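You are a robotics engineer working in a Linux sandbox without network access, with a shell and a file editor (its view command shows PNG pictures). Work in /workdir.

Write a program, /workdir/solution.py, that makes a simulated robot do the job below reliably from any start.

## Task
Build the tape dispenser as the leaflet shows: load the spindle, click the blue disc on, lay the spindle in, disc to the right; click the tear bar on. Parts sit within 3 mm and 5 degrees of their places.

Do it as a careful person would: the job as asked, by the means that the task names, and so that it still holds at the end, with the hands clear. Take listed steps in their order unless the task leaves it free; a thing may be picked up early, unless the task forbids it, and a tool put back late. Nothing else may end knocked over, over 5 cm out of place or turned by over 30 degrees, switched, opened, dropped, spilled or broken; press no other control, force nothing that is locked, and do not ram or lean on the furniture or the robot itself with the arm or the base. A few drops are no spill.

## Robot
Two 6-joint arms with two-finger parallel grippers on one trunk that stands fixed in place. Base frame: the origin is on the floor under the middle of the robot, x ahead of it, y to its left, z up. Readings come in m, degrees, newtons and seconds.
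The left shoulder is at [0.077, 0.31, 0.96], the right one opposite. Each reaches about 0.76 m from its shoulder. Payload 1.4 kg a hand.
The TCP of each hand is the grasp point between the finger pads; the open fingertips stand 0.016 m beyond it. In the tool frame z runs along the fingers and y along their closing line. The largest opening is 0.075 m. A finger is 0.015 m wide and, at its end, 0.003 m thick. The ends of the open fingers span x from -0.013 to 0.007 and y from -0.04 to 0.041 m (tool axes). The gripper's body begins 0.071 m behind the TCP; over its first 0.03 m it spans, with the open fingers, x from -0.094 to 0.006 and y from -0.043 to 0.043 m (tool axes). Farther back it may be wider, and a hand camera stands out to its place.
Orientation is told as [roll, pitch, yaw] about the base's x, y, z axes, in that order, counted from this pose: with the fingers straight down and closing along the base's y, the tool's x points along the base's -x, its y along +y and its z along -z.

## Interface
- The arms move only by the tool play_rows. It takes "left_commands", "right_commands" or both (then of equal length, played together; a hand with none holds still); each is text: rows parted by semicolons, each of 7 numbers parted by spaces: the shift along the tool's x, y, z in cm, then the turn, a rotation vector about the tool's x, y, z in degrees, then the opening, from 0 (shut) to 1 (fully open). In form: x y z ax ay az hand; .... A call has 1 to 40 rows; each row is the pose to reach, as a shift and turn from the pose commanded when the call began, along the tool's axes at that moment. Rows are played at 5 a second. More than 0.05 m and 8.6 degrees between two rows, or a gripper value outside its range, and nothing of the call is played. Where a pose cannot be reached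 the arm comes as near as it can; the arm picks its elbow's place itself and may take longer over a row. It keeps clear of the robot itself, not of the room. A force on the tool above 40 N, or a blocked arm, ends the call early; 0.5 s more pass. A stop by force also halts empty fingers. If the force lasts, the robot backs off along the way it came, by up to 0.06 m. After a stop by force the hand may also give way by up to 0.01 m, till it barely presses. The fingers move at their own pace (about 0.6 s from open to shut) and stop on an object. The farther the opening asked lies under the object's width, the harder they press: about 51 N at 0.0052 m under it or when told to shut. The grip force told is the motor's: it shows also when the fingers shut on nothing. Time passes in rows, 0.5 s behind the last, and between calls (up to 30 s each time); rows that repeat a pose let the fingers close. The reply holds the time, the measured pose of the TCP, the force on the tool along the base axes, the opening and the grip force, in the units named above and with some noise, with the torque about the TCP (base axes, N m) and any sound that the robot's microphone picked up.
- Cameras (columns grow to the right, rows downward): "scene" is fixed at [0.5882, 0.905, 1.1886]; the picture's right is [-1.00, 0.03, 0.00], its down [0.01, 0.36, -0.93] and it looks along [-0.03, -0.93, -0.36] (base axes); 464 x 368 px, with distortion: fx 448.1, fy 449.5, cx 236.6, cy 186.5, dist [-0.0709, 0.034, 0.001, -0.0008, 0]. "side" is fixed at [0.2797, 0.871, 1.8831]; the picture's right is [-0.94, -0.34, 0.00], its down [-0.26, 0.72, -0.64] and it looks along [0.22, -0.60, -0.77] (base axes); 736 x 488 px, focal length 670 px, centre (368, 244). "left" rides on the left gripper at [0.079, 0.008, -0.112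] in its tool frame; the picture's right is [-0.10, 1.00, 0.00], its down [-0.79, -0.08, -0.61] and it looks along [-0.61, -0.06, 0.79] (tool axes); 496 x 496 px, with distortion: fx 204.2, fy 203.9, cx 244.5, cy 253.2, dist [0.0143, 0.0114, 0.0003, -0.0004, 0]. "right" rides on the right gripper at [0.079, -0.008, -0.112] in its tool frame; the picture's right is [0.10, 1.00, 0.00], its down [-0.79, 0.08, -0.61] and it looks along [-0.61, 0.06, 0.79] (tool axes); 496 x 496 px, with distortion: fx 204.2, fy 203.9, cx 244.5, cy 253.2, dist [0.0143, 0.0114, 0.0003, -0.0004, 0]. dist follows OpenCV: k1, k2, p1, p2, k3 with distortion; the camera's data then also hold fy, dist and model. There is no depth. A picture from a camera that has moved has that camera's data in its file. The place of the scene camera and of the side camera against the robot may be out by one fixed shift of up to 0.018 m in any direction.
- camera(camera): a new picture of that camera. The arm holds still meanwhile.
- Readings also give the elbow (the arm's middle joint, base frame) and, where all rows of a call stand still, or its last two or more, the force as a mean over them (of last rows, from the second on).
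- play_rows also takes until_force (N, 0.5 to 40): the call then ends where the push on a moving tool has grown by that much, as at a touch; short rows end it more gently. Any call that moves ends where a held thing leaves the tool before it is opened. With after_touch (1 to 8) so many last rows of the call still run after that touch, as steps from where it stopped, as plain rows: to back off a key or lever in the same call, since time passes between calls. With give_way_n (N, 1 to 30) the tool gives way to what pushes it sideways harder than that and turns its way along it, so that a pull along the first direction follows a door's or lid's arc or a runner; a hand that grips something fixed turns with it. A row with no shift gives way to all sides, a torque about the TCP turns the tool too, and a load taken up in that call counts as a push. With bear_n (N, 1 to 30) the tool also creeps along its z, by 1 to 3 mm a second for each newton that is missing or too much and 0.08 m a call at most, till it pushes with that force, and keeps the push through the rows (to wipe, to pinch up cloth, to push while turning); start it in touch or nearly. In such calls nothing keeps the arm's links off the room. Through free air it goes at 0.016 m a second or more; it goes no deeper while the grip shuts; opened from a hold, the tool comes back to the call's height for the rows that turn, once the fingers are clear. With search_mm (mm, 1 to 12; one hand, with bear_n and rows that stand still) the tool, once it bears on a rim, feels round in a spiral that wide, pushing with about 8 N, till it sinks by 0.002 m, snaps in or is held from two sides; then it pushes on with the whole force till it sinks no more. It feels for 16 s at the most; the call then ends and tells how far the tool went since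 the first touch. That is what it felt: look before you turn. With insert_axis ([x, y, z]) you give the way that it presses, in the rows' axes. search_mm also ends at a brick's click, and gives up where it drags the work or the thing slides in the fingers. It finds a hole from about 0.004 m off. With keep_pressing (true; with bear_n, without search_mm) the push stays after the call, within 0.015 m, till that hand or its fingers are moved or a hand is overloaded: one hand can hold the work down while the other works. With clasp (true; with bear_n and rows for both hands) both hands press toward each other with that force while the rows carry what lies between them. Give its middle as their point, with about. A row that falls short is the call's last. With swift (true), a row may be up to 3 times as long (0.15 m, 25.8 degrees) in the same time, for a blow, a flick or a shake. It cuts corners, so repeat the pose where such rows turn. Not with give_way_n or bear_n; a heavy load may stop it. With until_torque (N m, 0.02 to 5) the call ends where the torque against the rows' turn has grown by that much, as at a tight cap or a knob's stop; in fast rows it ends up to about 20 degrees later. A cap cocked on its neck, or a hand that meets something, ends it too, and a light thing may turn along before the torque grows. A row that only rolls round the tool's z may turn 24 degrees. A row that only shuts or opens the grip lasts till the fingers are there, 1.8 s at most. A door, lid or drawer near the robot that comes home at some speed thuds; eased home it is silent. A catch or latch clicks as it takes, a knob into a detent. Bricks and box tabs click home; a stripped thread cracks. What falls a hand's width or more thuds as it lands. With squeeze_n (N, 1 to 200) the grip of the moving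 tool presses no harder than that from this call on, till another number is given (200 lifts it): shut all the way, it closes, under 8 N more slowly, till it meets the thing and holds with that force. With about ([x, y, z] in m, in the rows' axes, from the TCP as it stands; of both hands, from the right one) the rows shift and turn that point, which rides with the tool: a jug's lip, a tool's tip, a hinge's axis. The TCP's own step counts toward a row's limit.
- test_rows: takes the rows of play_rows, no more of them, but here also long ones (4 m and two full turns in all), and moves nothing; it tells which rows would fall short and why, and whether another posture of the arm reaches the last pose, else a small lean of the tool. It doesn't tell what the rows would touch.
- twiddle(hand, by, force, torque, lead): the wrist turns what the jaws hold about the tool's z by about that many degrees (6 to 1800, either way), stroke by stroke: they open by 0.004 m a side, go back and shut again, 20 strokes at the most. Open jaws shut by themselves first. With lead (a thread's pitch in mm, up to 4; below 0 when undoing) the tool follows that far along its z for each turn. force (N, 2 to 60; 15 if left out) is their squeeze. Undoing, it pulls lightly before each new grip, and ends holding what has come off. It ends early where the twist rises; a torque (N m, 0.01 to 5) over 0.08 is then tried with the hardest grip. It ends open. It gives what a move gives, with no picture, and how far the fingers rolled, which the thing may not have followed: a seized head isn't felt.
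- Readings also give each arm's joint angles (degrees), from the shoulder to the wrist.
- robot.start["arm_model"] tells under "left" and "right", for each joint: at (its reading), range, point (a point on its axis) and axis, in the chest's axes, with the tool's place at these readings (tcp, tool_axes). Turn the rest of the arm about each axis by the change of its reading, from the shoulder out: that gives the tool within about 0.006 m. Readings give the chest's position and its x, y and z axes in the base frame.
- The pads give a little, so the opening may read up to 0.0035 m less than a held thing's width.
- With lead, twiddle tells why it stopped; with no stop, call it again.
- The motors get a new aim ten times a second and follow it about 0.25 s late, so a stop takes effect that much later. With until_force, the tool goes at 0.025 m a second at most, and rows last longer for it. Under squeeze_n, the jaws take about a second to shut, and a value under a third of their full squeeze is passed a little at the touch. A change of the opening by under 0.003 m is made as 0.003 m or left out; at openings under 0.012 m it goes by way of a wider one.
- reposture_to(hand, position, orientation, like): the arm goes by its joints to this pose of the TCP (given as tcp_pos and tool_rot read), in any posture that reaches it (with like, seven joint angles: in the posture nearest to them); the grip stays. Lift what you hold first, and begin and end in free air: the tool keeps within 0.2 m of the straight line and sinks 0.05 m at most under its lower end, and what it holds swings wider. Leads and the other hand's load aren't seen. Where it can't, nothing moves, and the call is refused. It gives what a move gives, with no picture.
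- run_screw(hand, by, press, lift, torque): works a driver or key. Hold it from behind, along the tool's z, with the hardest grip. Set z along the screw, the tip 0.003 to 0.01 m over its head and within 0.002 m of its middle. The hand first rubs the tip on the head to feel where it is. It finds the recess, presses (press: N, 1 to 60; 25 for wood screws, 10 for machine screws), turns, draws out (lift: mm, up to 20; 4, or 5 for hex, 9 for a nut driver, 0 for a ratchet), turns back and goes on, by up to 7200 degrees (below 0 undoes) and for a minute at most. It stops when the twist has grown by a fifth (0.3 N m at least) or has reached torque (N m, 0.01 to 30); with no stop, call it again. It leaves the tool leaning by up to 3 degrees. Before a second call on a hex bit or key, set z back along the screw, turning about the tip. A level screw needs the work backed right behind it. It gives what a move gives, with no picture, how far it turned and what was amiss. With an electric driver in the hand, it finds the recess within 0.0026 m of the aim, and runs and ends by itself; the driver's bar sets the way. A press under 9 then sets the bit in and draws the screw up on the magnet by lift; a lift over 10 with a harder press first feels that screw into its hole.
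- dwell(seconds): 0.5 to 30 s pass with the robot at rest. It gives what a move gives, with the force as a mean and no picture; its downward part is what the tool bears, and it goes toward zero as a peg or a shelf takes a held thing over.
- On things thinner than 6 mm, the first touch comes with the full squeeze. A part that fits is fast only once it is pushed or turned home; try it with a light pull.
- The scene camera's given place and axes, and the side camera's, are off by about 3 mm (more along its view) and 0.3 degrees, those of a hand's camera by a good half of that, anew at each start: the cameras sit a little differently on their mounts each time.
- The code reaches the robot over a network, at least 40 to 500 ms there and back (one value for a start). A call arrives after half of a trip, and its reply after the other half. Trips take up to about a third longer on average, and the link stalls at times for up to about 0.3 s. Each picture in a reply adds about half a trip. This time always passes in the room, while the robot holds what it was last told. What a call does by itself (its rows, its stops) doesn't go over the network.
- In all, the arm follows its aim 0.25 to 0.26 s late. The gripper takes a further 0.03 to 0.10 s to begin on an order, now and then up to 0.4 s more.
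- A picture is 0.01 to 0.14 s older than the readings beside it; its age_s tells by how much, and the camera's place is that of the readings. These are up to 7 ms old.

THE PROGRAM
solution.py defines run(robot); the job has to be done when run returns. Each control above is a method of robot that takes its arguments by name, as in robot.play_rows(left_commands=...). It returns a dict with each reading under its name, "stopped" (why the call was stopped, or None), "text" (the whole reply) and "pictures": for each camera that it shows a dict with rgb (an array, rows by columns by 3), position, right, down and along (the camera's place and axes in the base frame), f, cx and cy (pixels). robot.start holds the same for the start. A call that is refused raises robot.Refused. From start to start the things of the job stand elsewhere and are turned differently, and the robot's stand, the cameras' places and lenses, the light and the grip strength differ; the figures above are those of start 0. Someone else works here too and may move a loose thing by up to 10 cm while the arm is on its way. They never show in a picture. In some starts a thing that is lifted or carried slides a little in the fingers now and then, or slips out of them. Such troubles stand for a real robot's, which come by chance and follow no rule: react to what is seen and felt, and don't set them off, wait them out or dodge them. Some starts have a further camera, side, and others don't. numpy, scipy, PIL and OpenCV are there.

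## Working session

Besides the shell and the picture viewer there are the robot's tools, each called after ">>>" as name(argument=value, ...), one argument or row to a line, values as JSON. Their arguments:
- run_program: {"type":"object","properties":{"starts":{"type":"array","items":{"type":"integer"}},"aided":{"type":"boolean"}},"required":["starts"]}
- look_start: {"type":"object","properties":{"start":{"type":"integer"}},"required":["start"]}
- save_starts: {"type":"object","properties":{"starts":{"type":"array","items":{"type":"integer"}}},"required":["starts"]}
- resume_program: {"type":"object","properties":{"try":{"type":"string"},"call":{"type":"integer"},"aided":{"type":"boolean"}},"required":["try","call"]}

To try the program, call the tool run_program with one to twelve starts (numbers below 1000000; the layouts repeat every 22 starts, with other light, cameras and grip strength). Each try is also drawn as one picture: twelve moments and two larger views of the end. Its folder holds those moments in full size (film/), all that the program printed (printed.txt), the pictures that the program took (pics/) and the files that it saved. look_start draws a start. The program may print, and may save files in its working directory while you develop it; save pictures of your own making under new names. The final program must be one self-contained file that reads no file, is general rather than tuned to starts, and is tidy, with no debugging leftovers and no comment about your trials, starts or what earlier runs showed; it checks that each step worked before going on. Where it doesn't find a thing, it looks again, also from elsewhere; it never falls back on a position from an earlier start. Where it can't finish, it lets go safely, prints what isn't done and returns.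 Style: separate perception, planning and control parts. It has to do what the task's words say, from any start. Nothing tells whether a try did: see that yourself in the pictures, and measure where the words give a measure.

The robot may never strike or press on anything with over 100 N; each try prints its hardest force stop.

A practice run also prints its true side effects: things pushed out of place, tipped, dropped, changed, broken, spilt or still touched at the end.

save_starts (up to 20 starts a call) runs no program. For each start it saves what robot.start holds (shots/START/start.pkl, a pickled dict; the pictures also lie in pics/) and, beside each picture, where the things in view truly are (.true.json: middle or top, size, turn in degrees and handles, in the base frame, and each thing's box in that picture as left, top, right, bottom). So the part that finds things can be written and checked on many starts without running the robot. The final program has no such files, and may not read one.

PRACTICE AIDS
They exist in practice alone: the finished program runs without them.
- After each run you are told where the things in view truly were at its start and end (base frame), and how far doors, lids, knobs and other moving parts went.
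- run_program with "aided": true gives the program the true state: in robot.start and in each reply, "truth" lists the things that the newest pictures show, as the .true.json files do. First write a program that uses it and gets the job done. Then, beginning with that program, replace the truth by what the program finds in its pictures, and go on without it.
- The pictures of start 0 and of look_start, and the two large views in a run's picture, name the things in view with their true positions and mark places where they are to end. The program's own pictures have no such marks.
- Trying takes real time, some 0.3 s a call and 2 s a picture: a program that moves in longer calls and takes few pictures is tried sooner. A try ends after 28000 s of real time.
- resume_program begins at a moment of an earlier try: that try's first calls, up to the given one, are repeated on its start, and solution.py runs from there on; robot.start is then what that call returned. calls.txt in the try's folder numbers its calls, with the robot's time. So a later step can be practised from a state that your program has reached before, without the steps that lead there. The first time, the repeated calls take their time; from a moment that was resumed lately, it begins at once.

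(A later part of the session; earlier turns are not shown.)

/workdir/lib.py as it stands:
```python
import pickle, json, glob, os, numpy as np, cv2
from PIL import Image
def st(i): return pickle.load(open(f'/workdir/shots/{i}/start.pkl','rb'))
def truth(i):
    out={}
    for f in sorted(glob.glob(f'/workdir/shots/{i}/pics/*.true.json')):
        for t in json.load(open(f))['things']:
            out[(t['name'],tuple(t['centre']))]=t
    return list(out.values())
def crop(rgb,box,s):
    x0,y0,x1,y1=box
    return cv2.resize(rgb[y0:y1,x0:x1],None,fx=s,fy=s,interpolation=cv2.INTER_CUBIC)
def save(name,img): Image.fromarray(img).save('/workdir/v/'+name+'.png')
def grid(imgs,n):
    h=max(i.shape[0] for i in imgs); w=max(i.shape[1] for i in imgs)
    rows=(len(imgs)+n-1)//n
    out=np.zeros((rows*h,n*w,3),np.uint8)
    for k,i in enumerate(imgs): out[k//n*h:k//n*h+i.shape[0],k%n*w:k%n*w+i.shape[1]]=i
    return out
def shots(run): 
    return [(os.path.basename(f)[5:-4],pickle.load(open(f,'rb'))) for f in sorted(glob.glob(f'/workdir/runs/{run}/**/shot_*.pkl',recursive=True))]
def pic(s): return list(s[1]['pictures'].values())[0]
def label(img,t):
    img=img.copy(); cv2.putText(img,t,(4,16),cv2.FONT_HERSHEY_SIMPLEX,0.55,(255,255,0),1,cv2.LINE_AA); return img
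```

View /workdir/v/a.png

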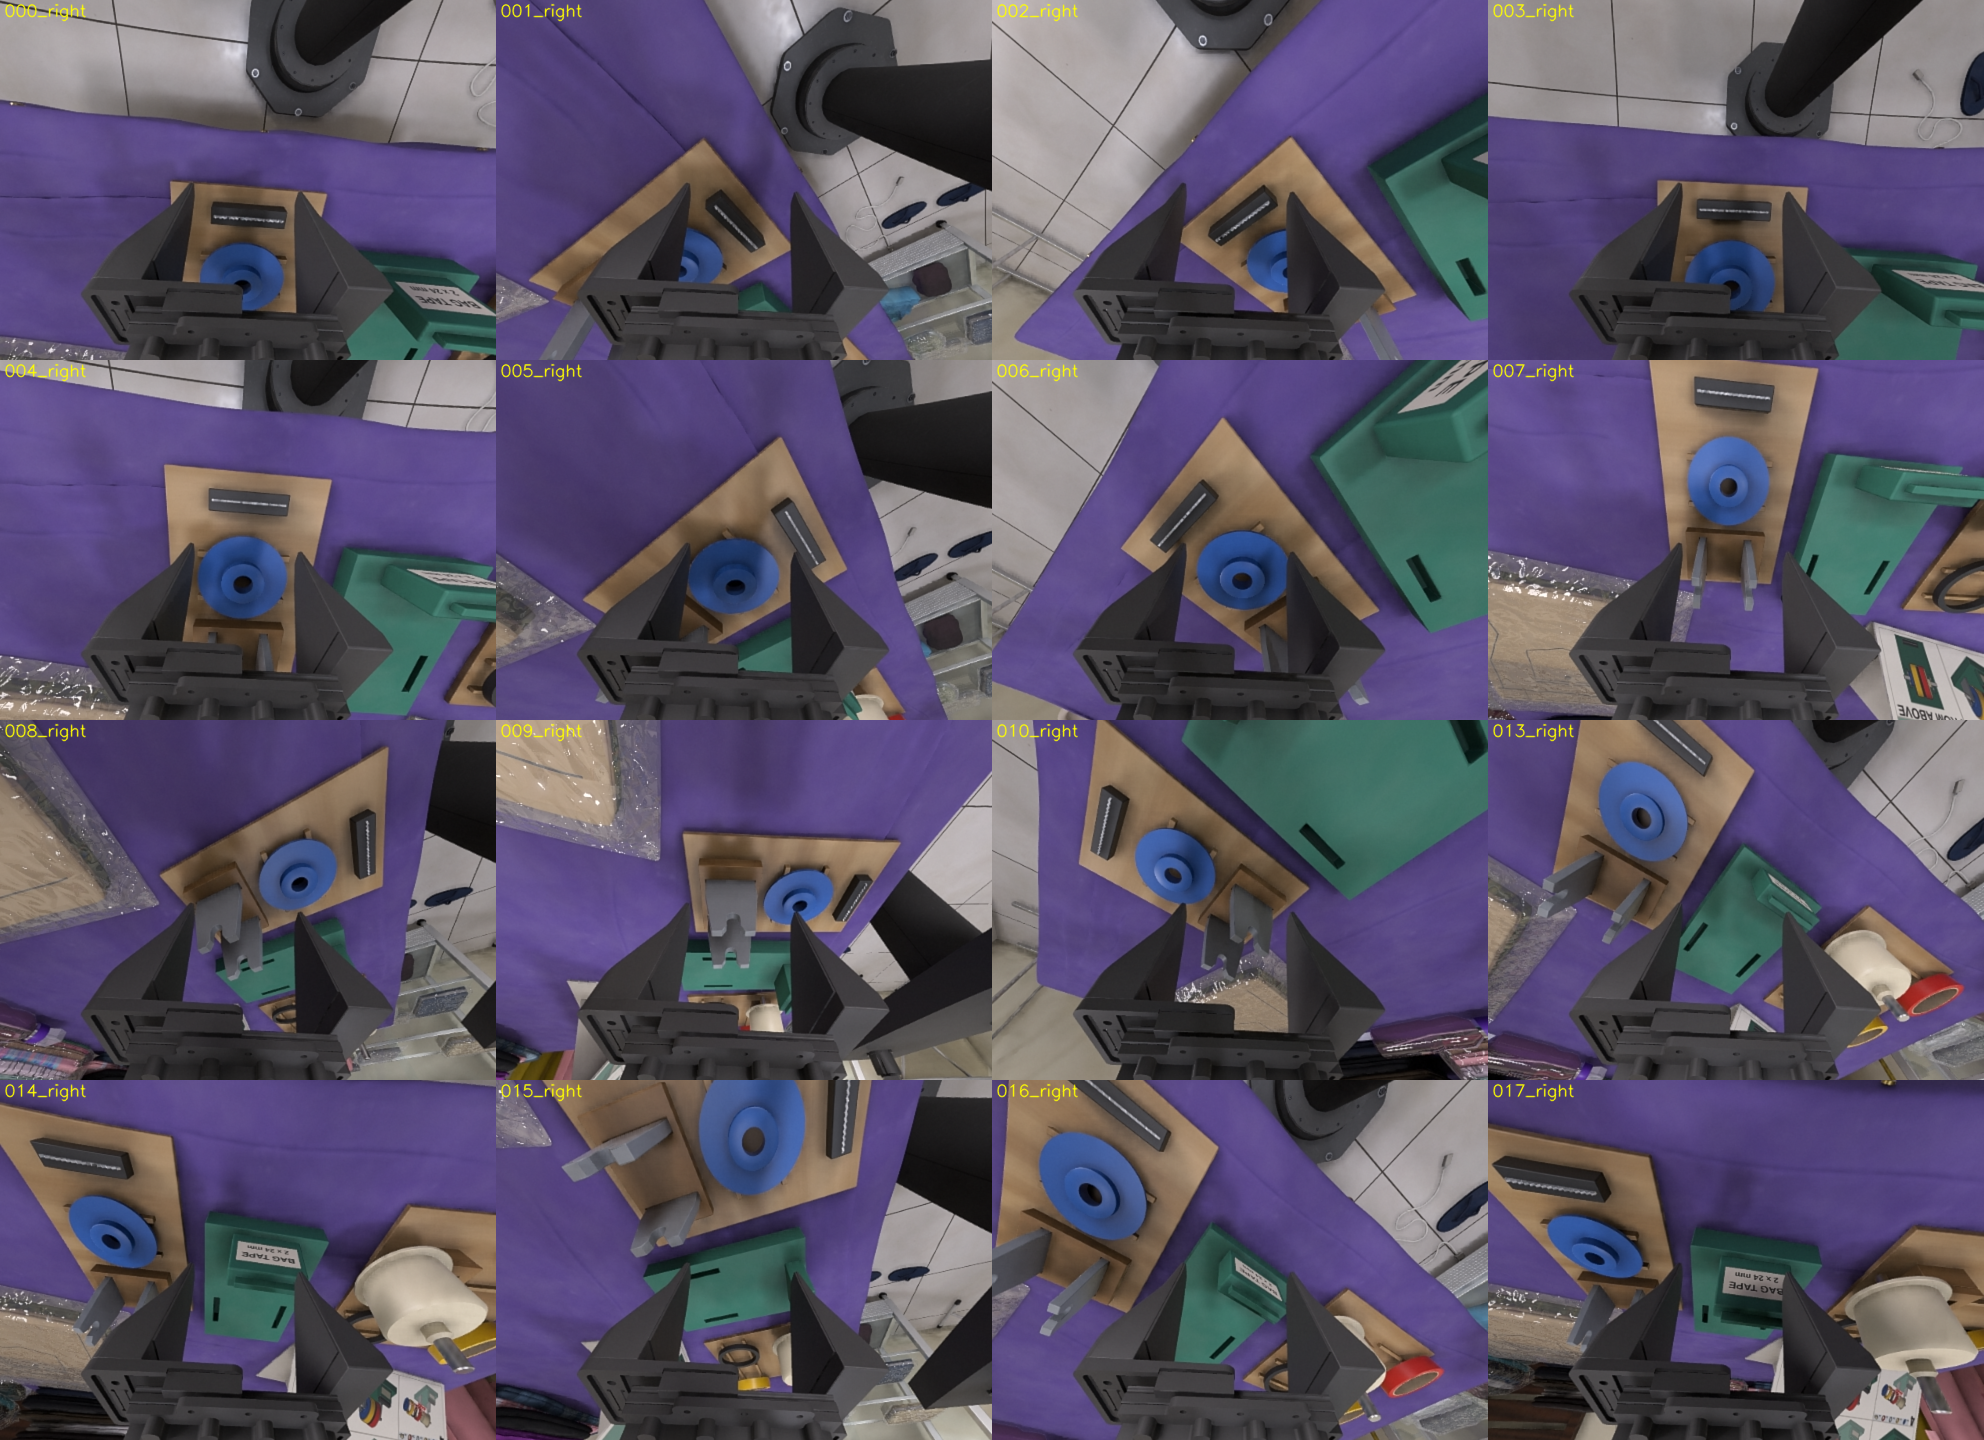

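View /workdir/v/b.png

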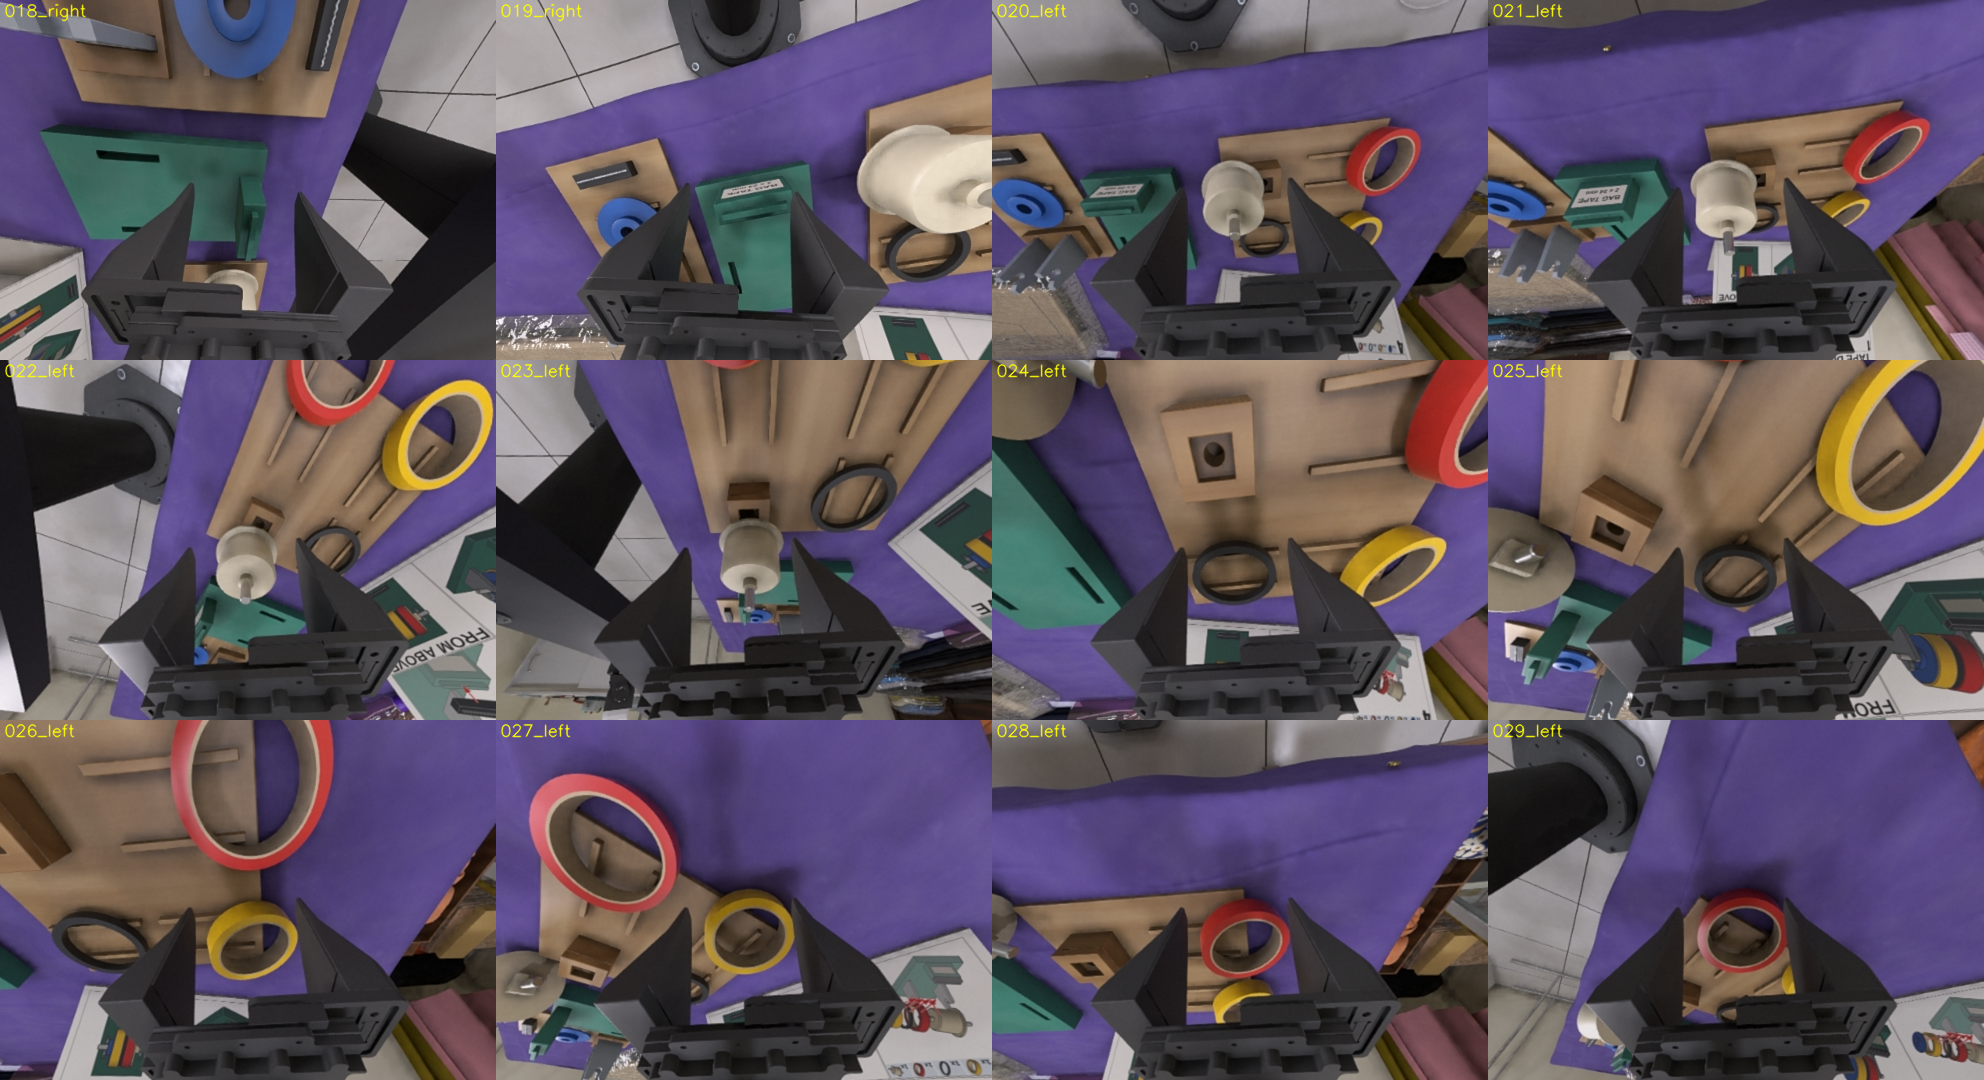

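```bash
cd /workdir; python3 -c "
from lib import *
S=dict(shots('004_start0'))
def c(k,x,y,w,s): return label(crop(list(S[k]['pictures'].values())[0]['rgb'],(x,y,x+w,y+w),s),k)
save('a',grid([c('000_right',195,205,100,5),c('002_right',205,205,100,5),c('015_right',300,30,100,5),c('014_right',30,70,100,5),
 c('009_right',190,180,125,4),c('015_right',60,90,125,4),c('004_right',195,205,100,5),c('015_right',190,20,125,4),
 c('007_right',340,120,156,3.2),c('019_right',195,200,100,5),c('018_right',200,205,100,5),c('020_left',75,195,100,5)],4))
save('b',grid([c('025_left',0,190,100,5),c('024_left',160,60,125,4),c('014_right',345,185,150,3.33),c('017_right',345,225,150,3.33),
 c('027_left',0,260,100,5),c('021_left',185,190,110,4.5),c('030_side',410,230,100,5),c('031_scene',280,180,100,5)],4))
"
```

```text
(no output)
```

View /workdir/v/a.png

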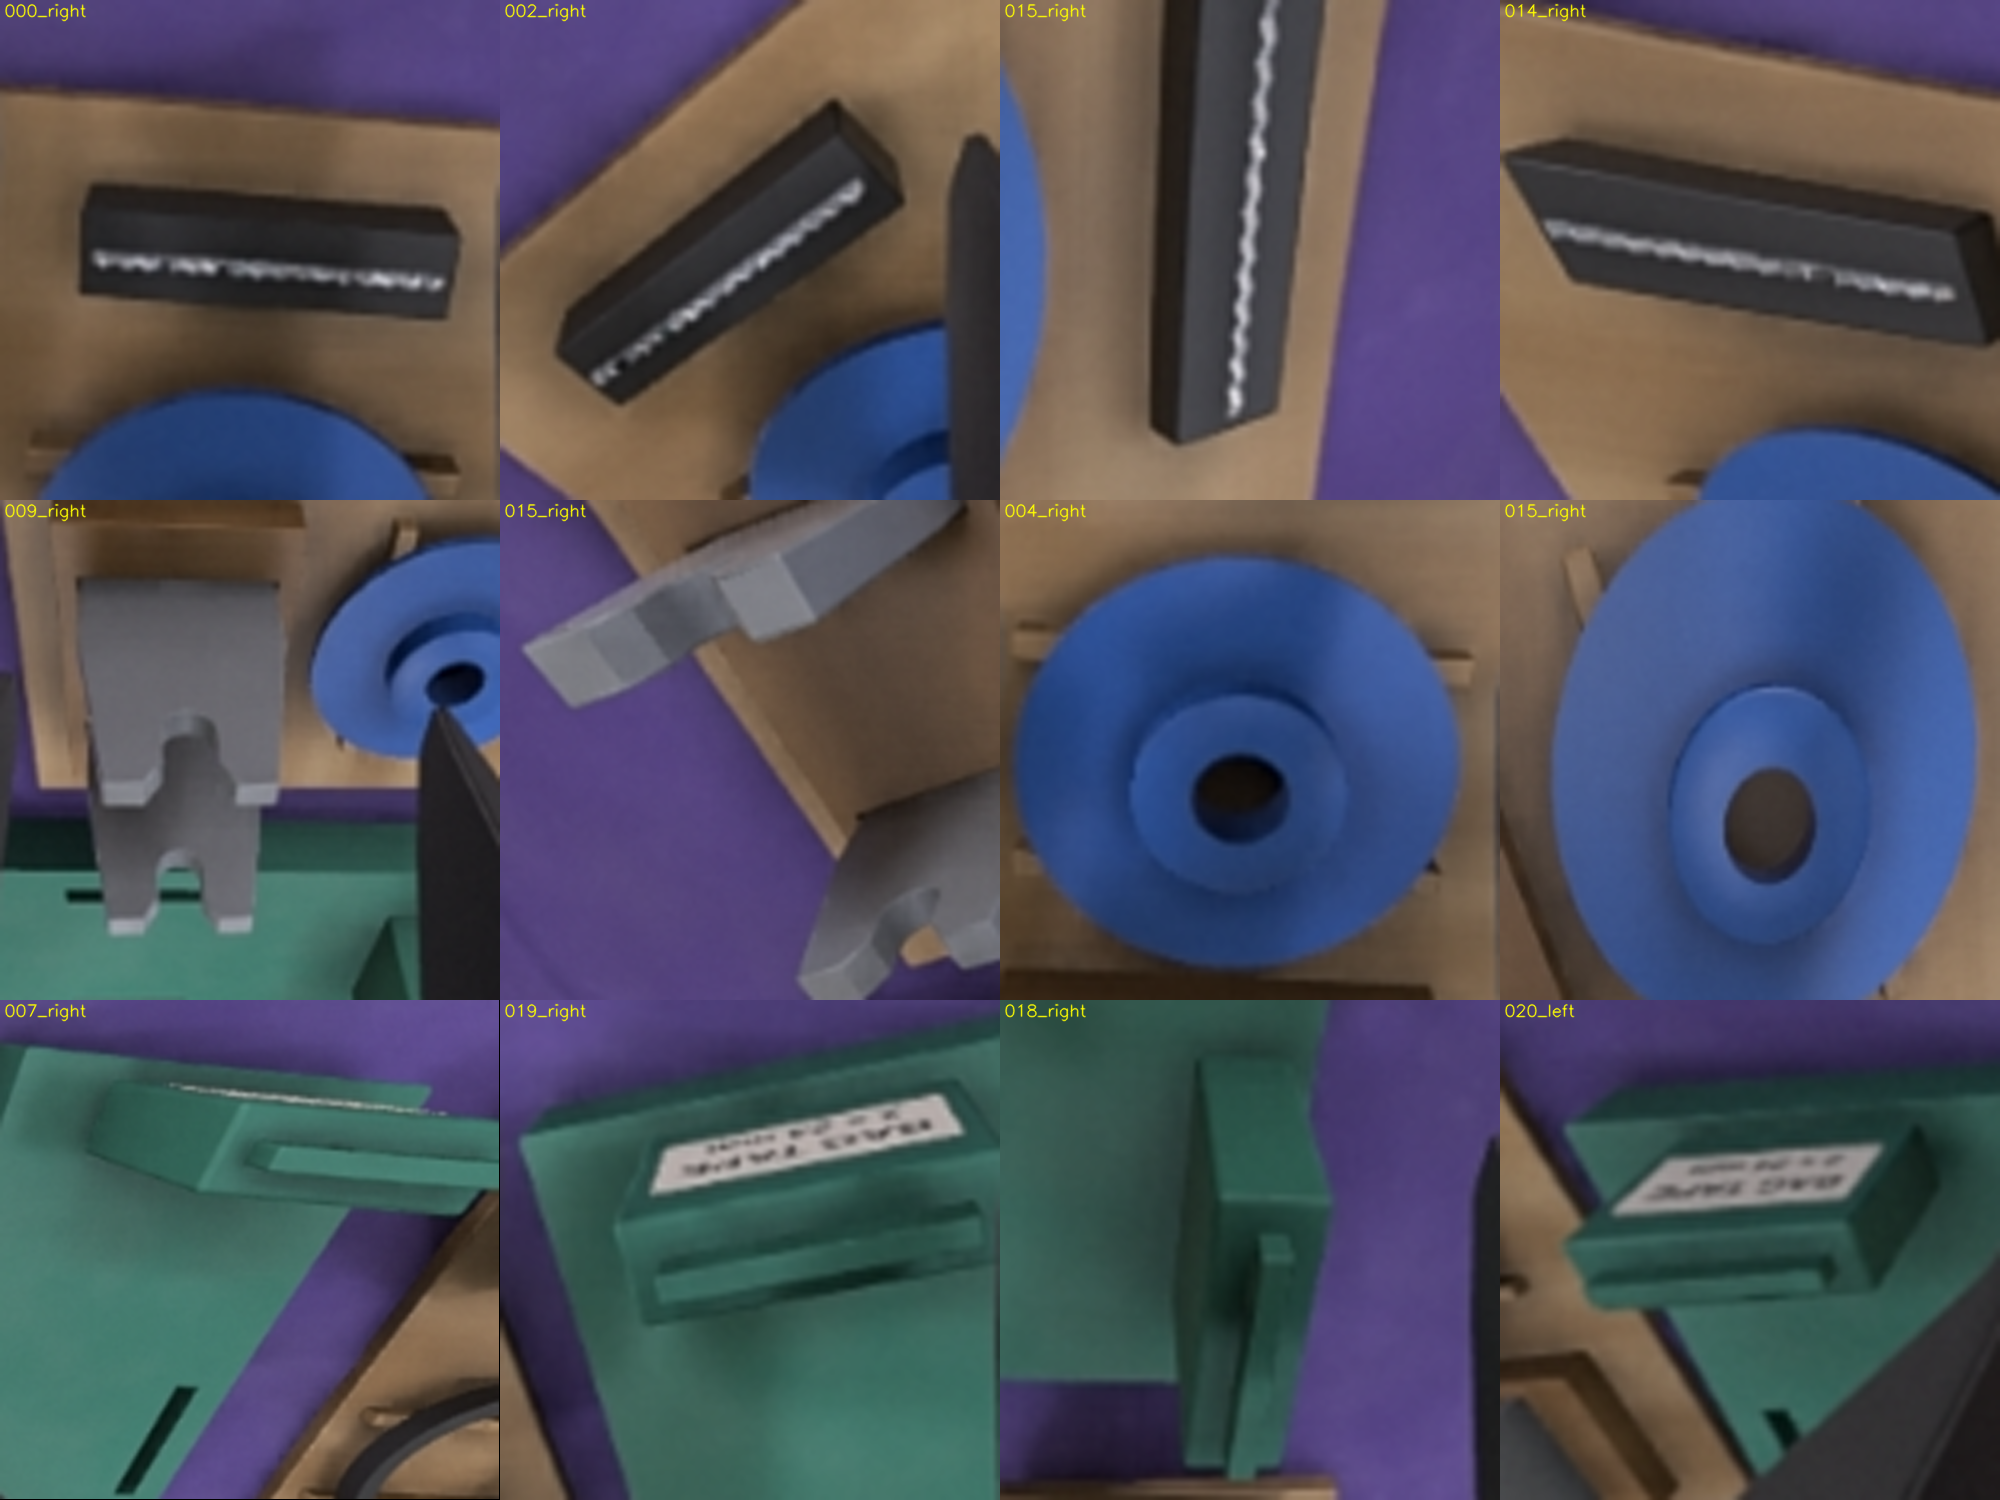

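View /workdir/v/b.png

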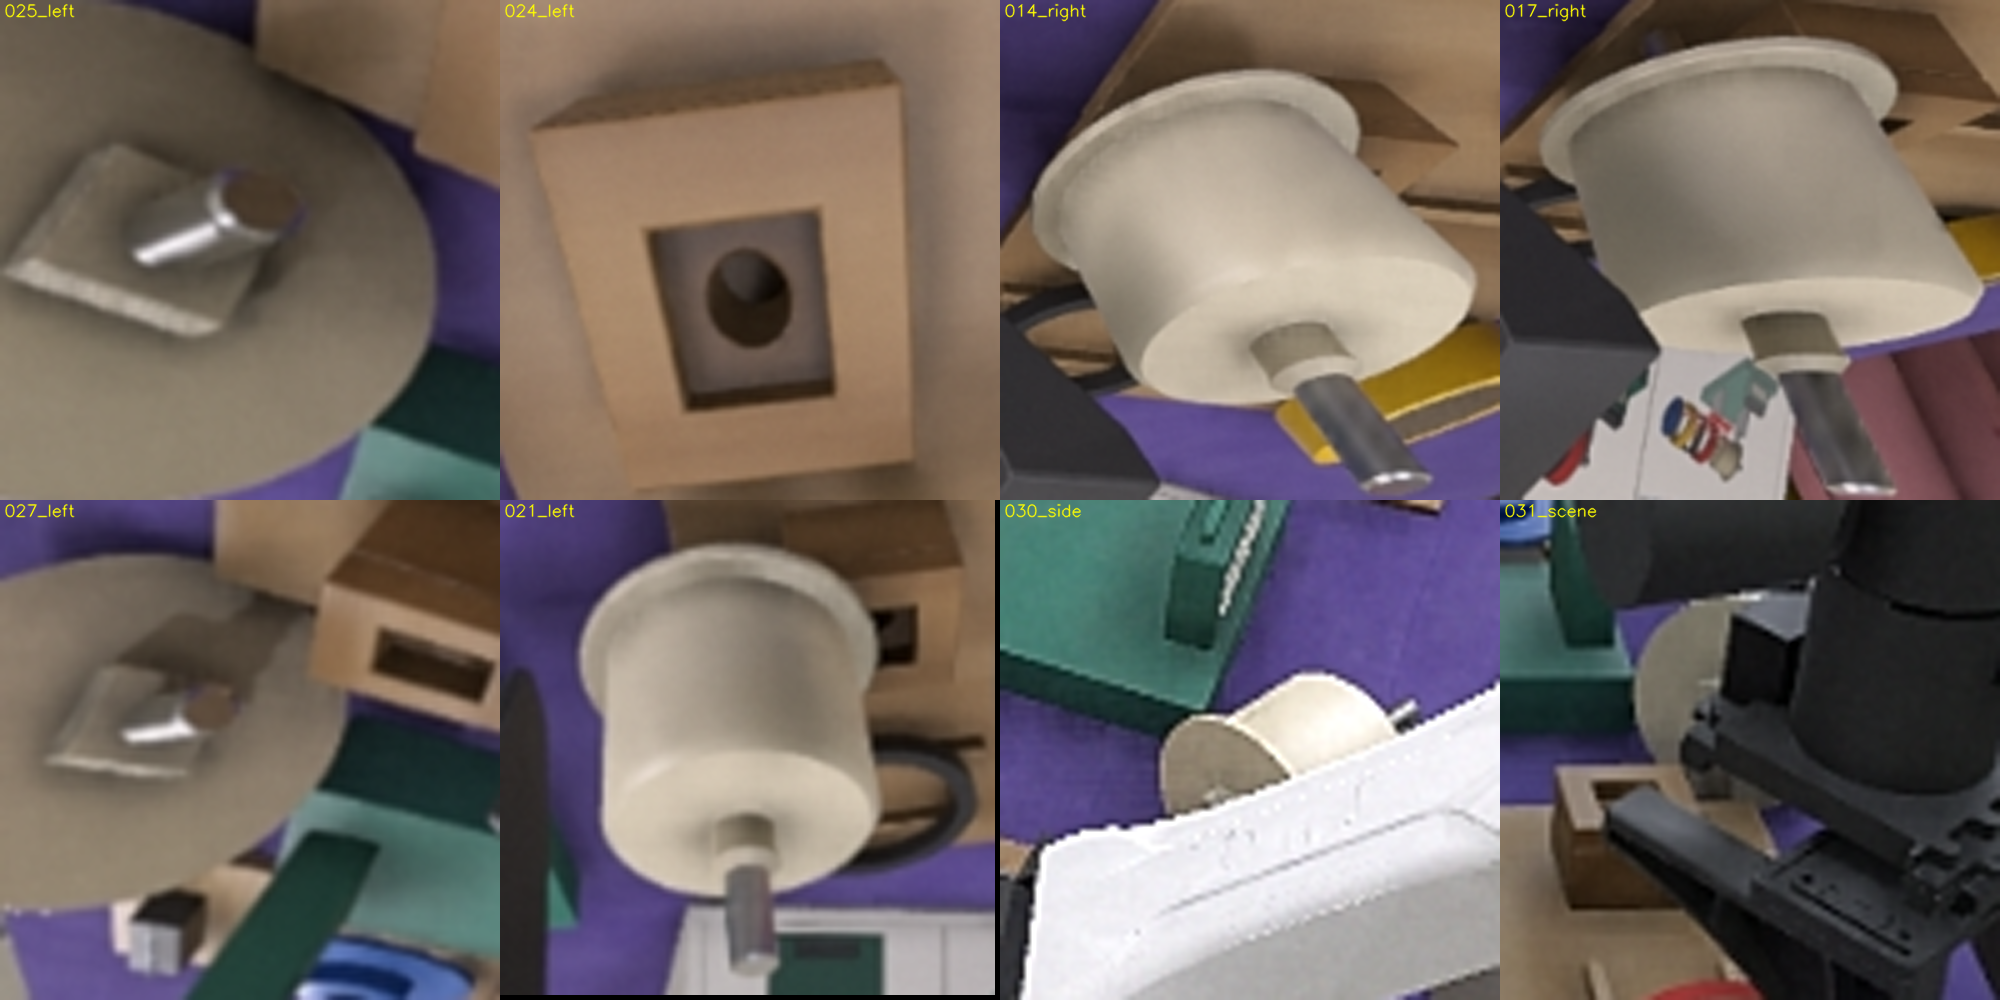

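```bash
cd /workdir; cat >> lib.py <<'E'
def proj(p,P):
    R=np.array([p['right'],p['down'],p['along']]); c=(np.atleast_2d(P)-p['position'])@R.T
    K=np.array([[p['f'],0,p['cx']],[0,p.get('fy',p['f']),p['cy']],[0,0,1.]])
    return cv2.projectPoints(c,np.zeros(3),np.zeros(3),K,np.array(p.get('dist',np.zeros(5)),float))[0][:,0]
def T(i,name): return [t for t in truth(i) if t['name']==name]
E
python3 -c "
from lib import *
print([ (i,t['centre'],t['size'],t['yaw'],t['tilt']) for i in range(40) for t in T(i,'leaflet')])
print(sorted(set(t['name'] for i in range(40) for t in truth(i))))
print(set((t['name'],tuple(t['size'])) for i in range(40) for t in truth(i) if t['name'] in ('tear bar','tape spindle','red tape roll','yellow tape roll','dispenser base','side plate','spacer ring','blue end disc')))
ims=[]
for l in range(22):
    best=None
    for i in (l,l+22):
        if i>=40: continue
        d=st(i); b=np.array(T(i,'tape roll board')[0]['centre'])
        c=np.array([b[0]+0.30,b[1]-0.08,0.87])
        for cam in ('scene','side'):
            p=d['pictures'][cam]; v=p['position']-c; s=(v@[-0.8,0,0.55])/np.linalg.norm(v)**2*p['f']
            uv=proj(p,c)[0]; h,w=p['rgb'].shape[:2]
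            if not(60<uv[0]<w-60 and 40<uv[1]<h-60): s*=0.2
            if best is None or s>best[0]: best=(s,p,c,i)
    s,p,c,i=best
    Q=np.array([c+[0.09*a,0.26*bb,0.16*a] for a,bb in ((1,1),(1,-1),(-1,-1),(-1,1))])
    H=cv2.getPerspectiveTransform(proj(p,Q).astype('f4'),np.float32([[0,0],[330,0],[330,240],[0,240]]))
    ims.append(label(cv2.warpPerspective(p['rgb'],H,(330,240),flags=cv2.INTER_CUBIC),str(i)))
save('a',grid(ims,6))
save('b',grid([cv2.resize(st(i)['pictures']['right' if i%2 else 'left']['rgb'],None,fx=0.5,fy=0.5,interpolation=cv2.INTER_AREA) for i in range(32)],8))
"
```

```text
[]
['bagged beige trousers', 'blue end disc', 'dispenser base', 'folded sarong', 'open laundry bag', 'red tape roll', 'side plate', 'side plate board', 'spacer ring', 'tape dispenser leaflet', 'tape roll board', 'tape spindle', 'tear bar', 'yellow tape roll']
{('yellow tape roll', (0.097, 0.097, 0.024)), ('spacer ring', (0.092, 0.092, 0.01)), ('dispenser base', (0.132, 0.21, 0.097)), ('side plate', (0.008, 0.056, 0.093)), ('red tape roll', (0.097, 0.097, 0.024)), ('tear bar', (0.07, 0.018, 0.015)), ('tape spindle', (0.09, 0.09, 0.139)), ('blue end disc', (0.09, 0.09, 0.014))}
```

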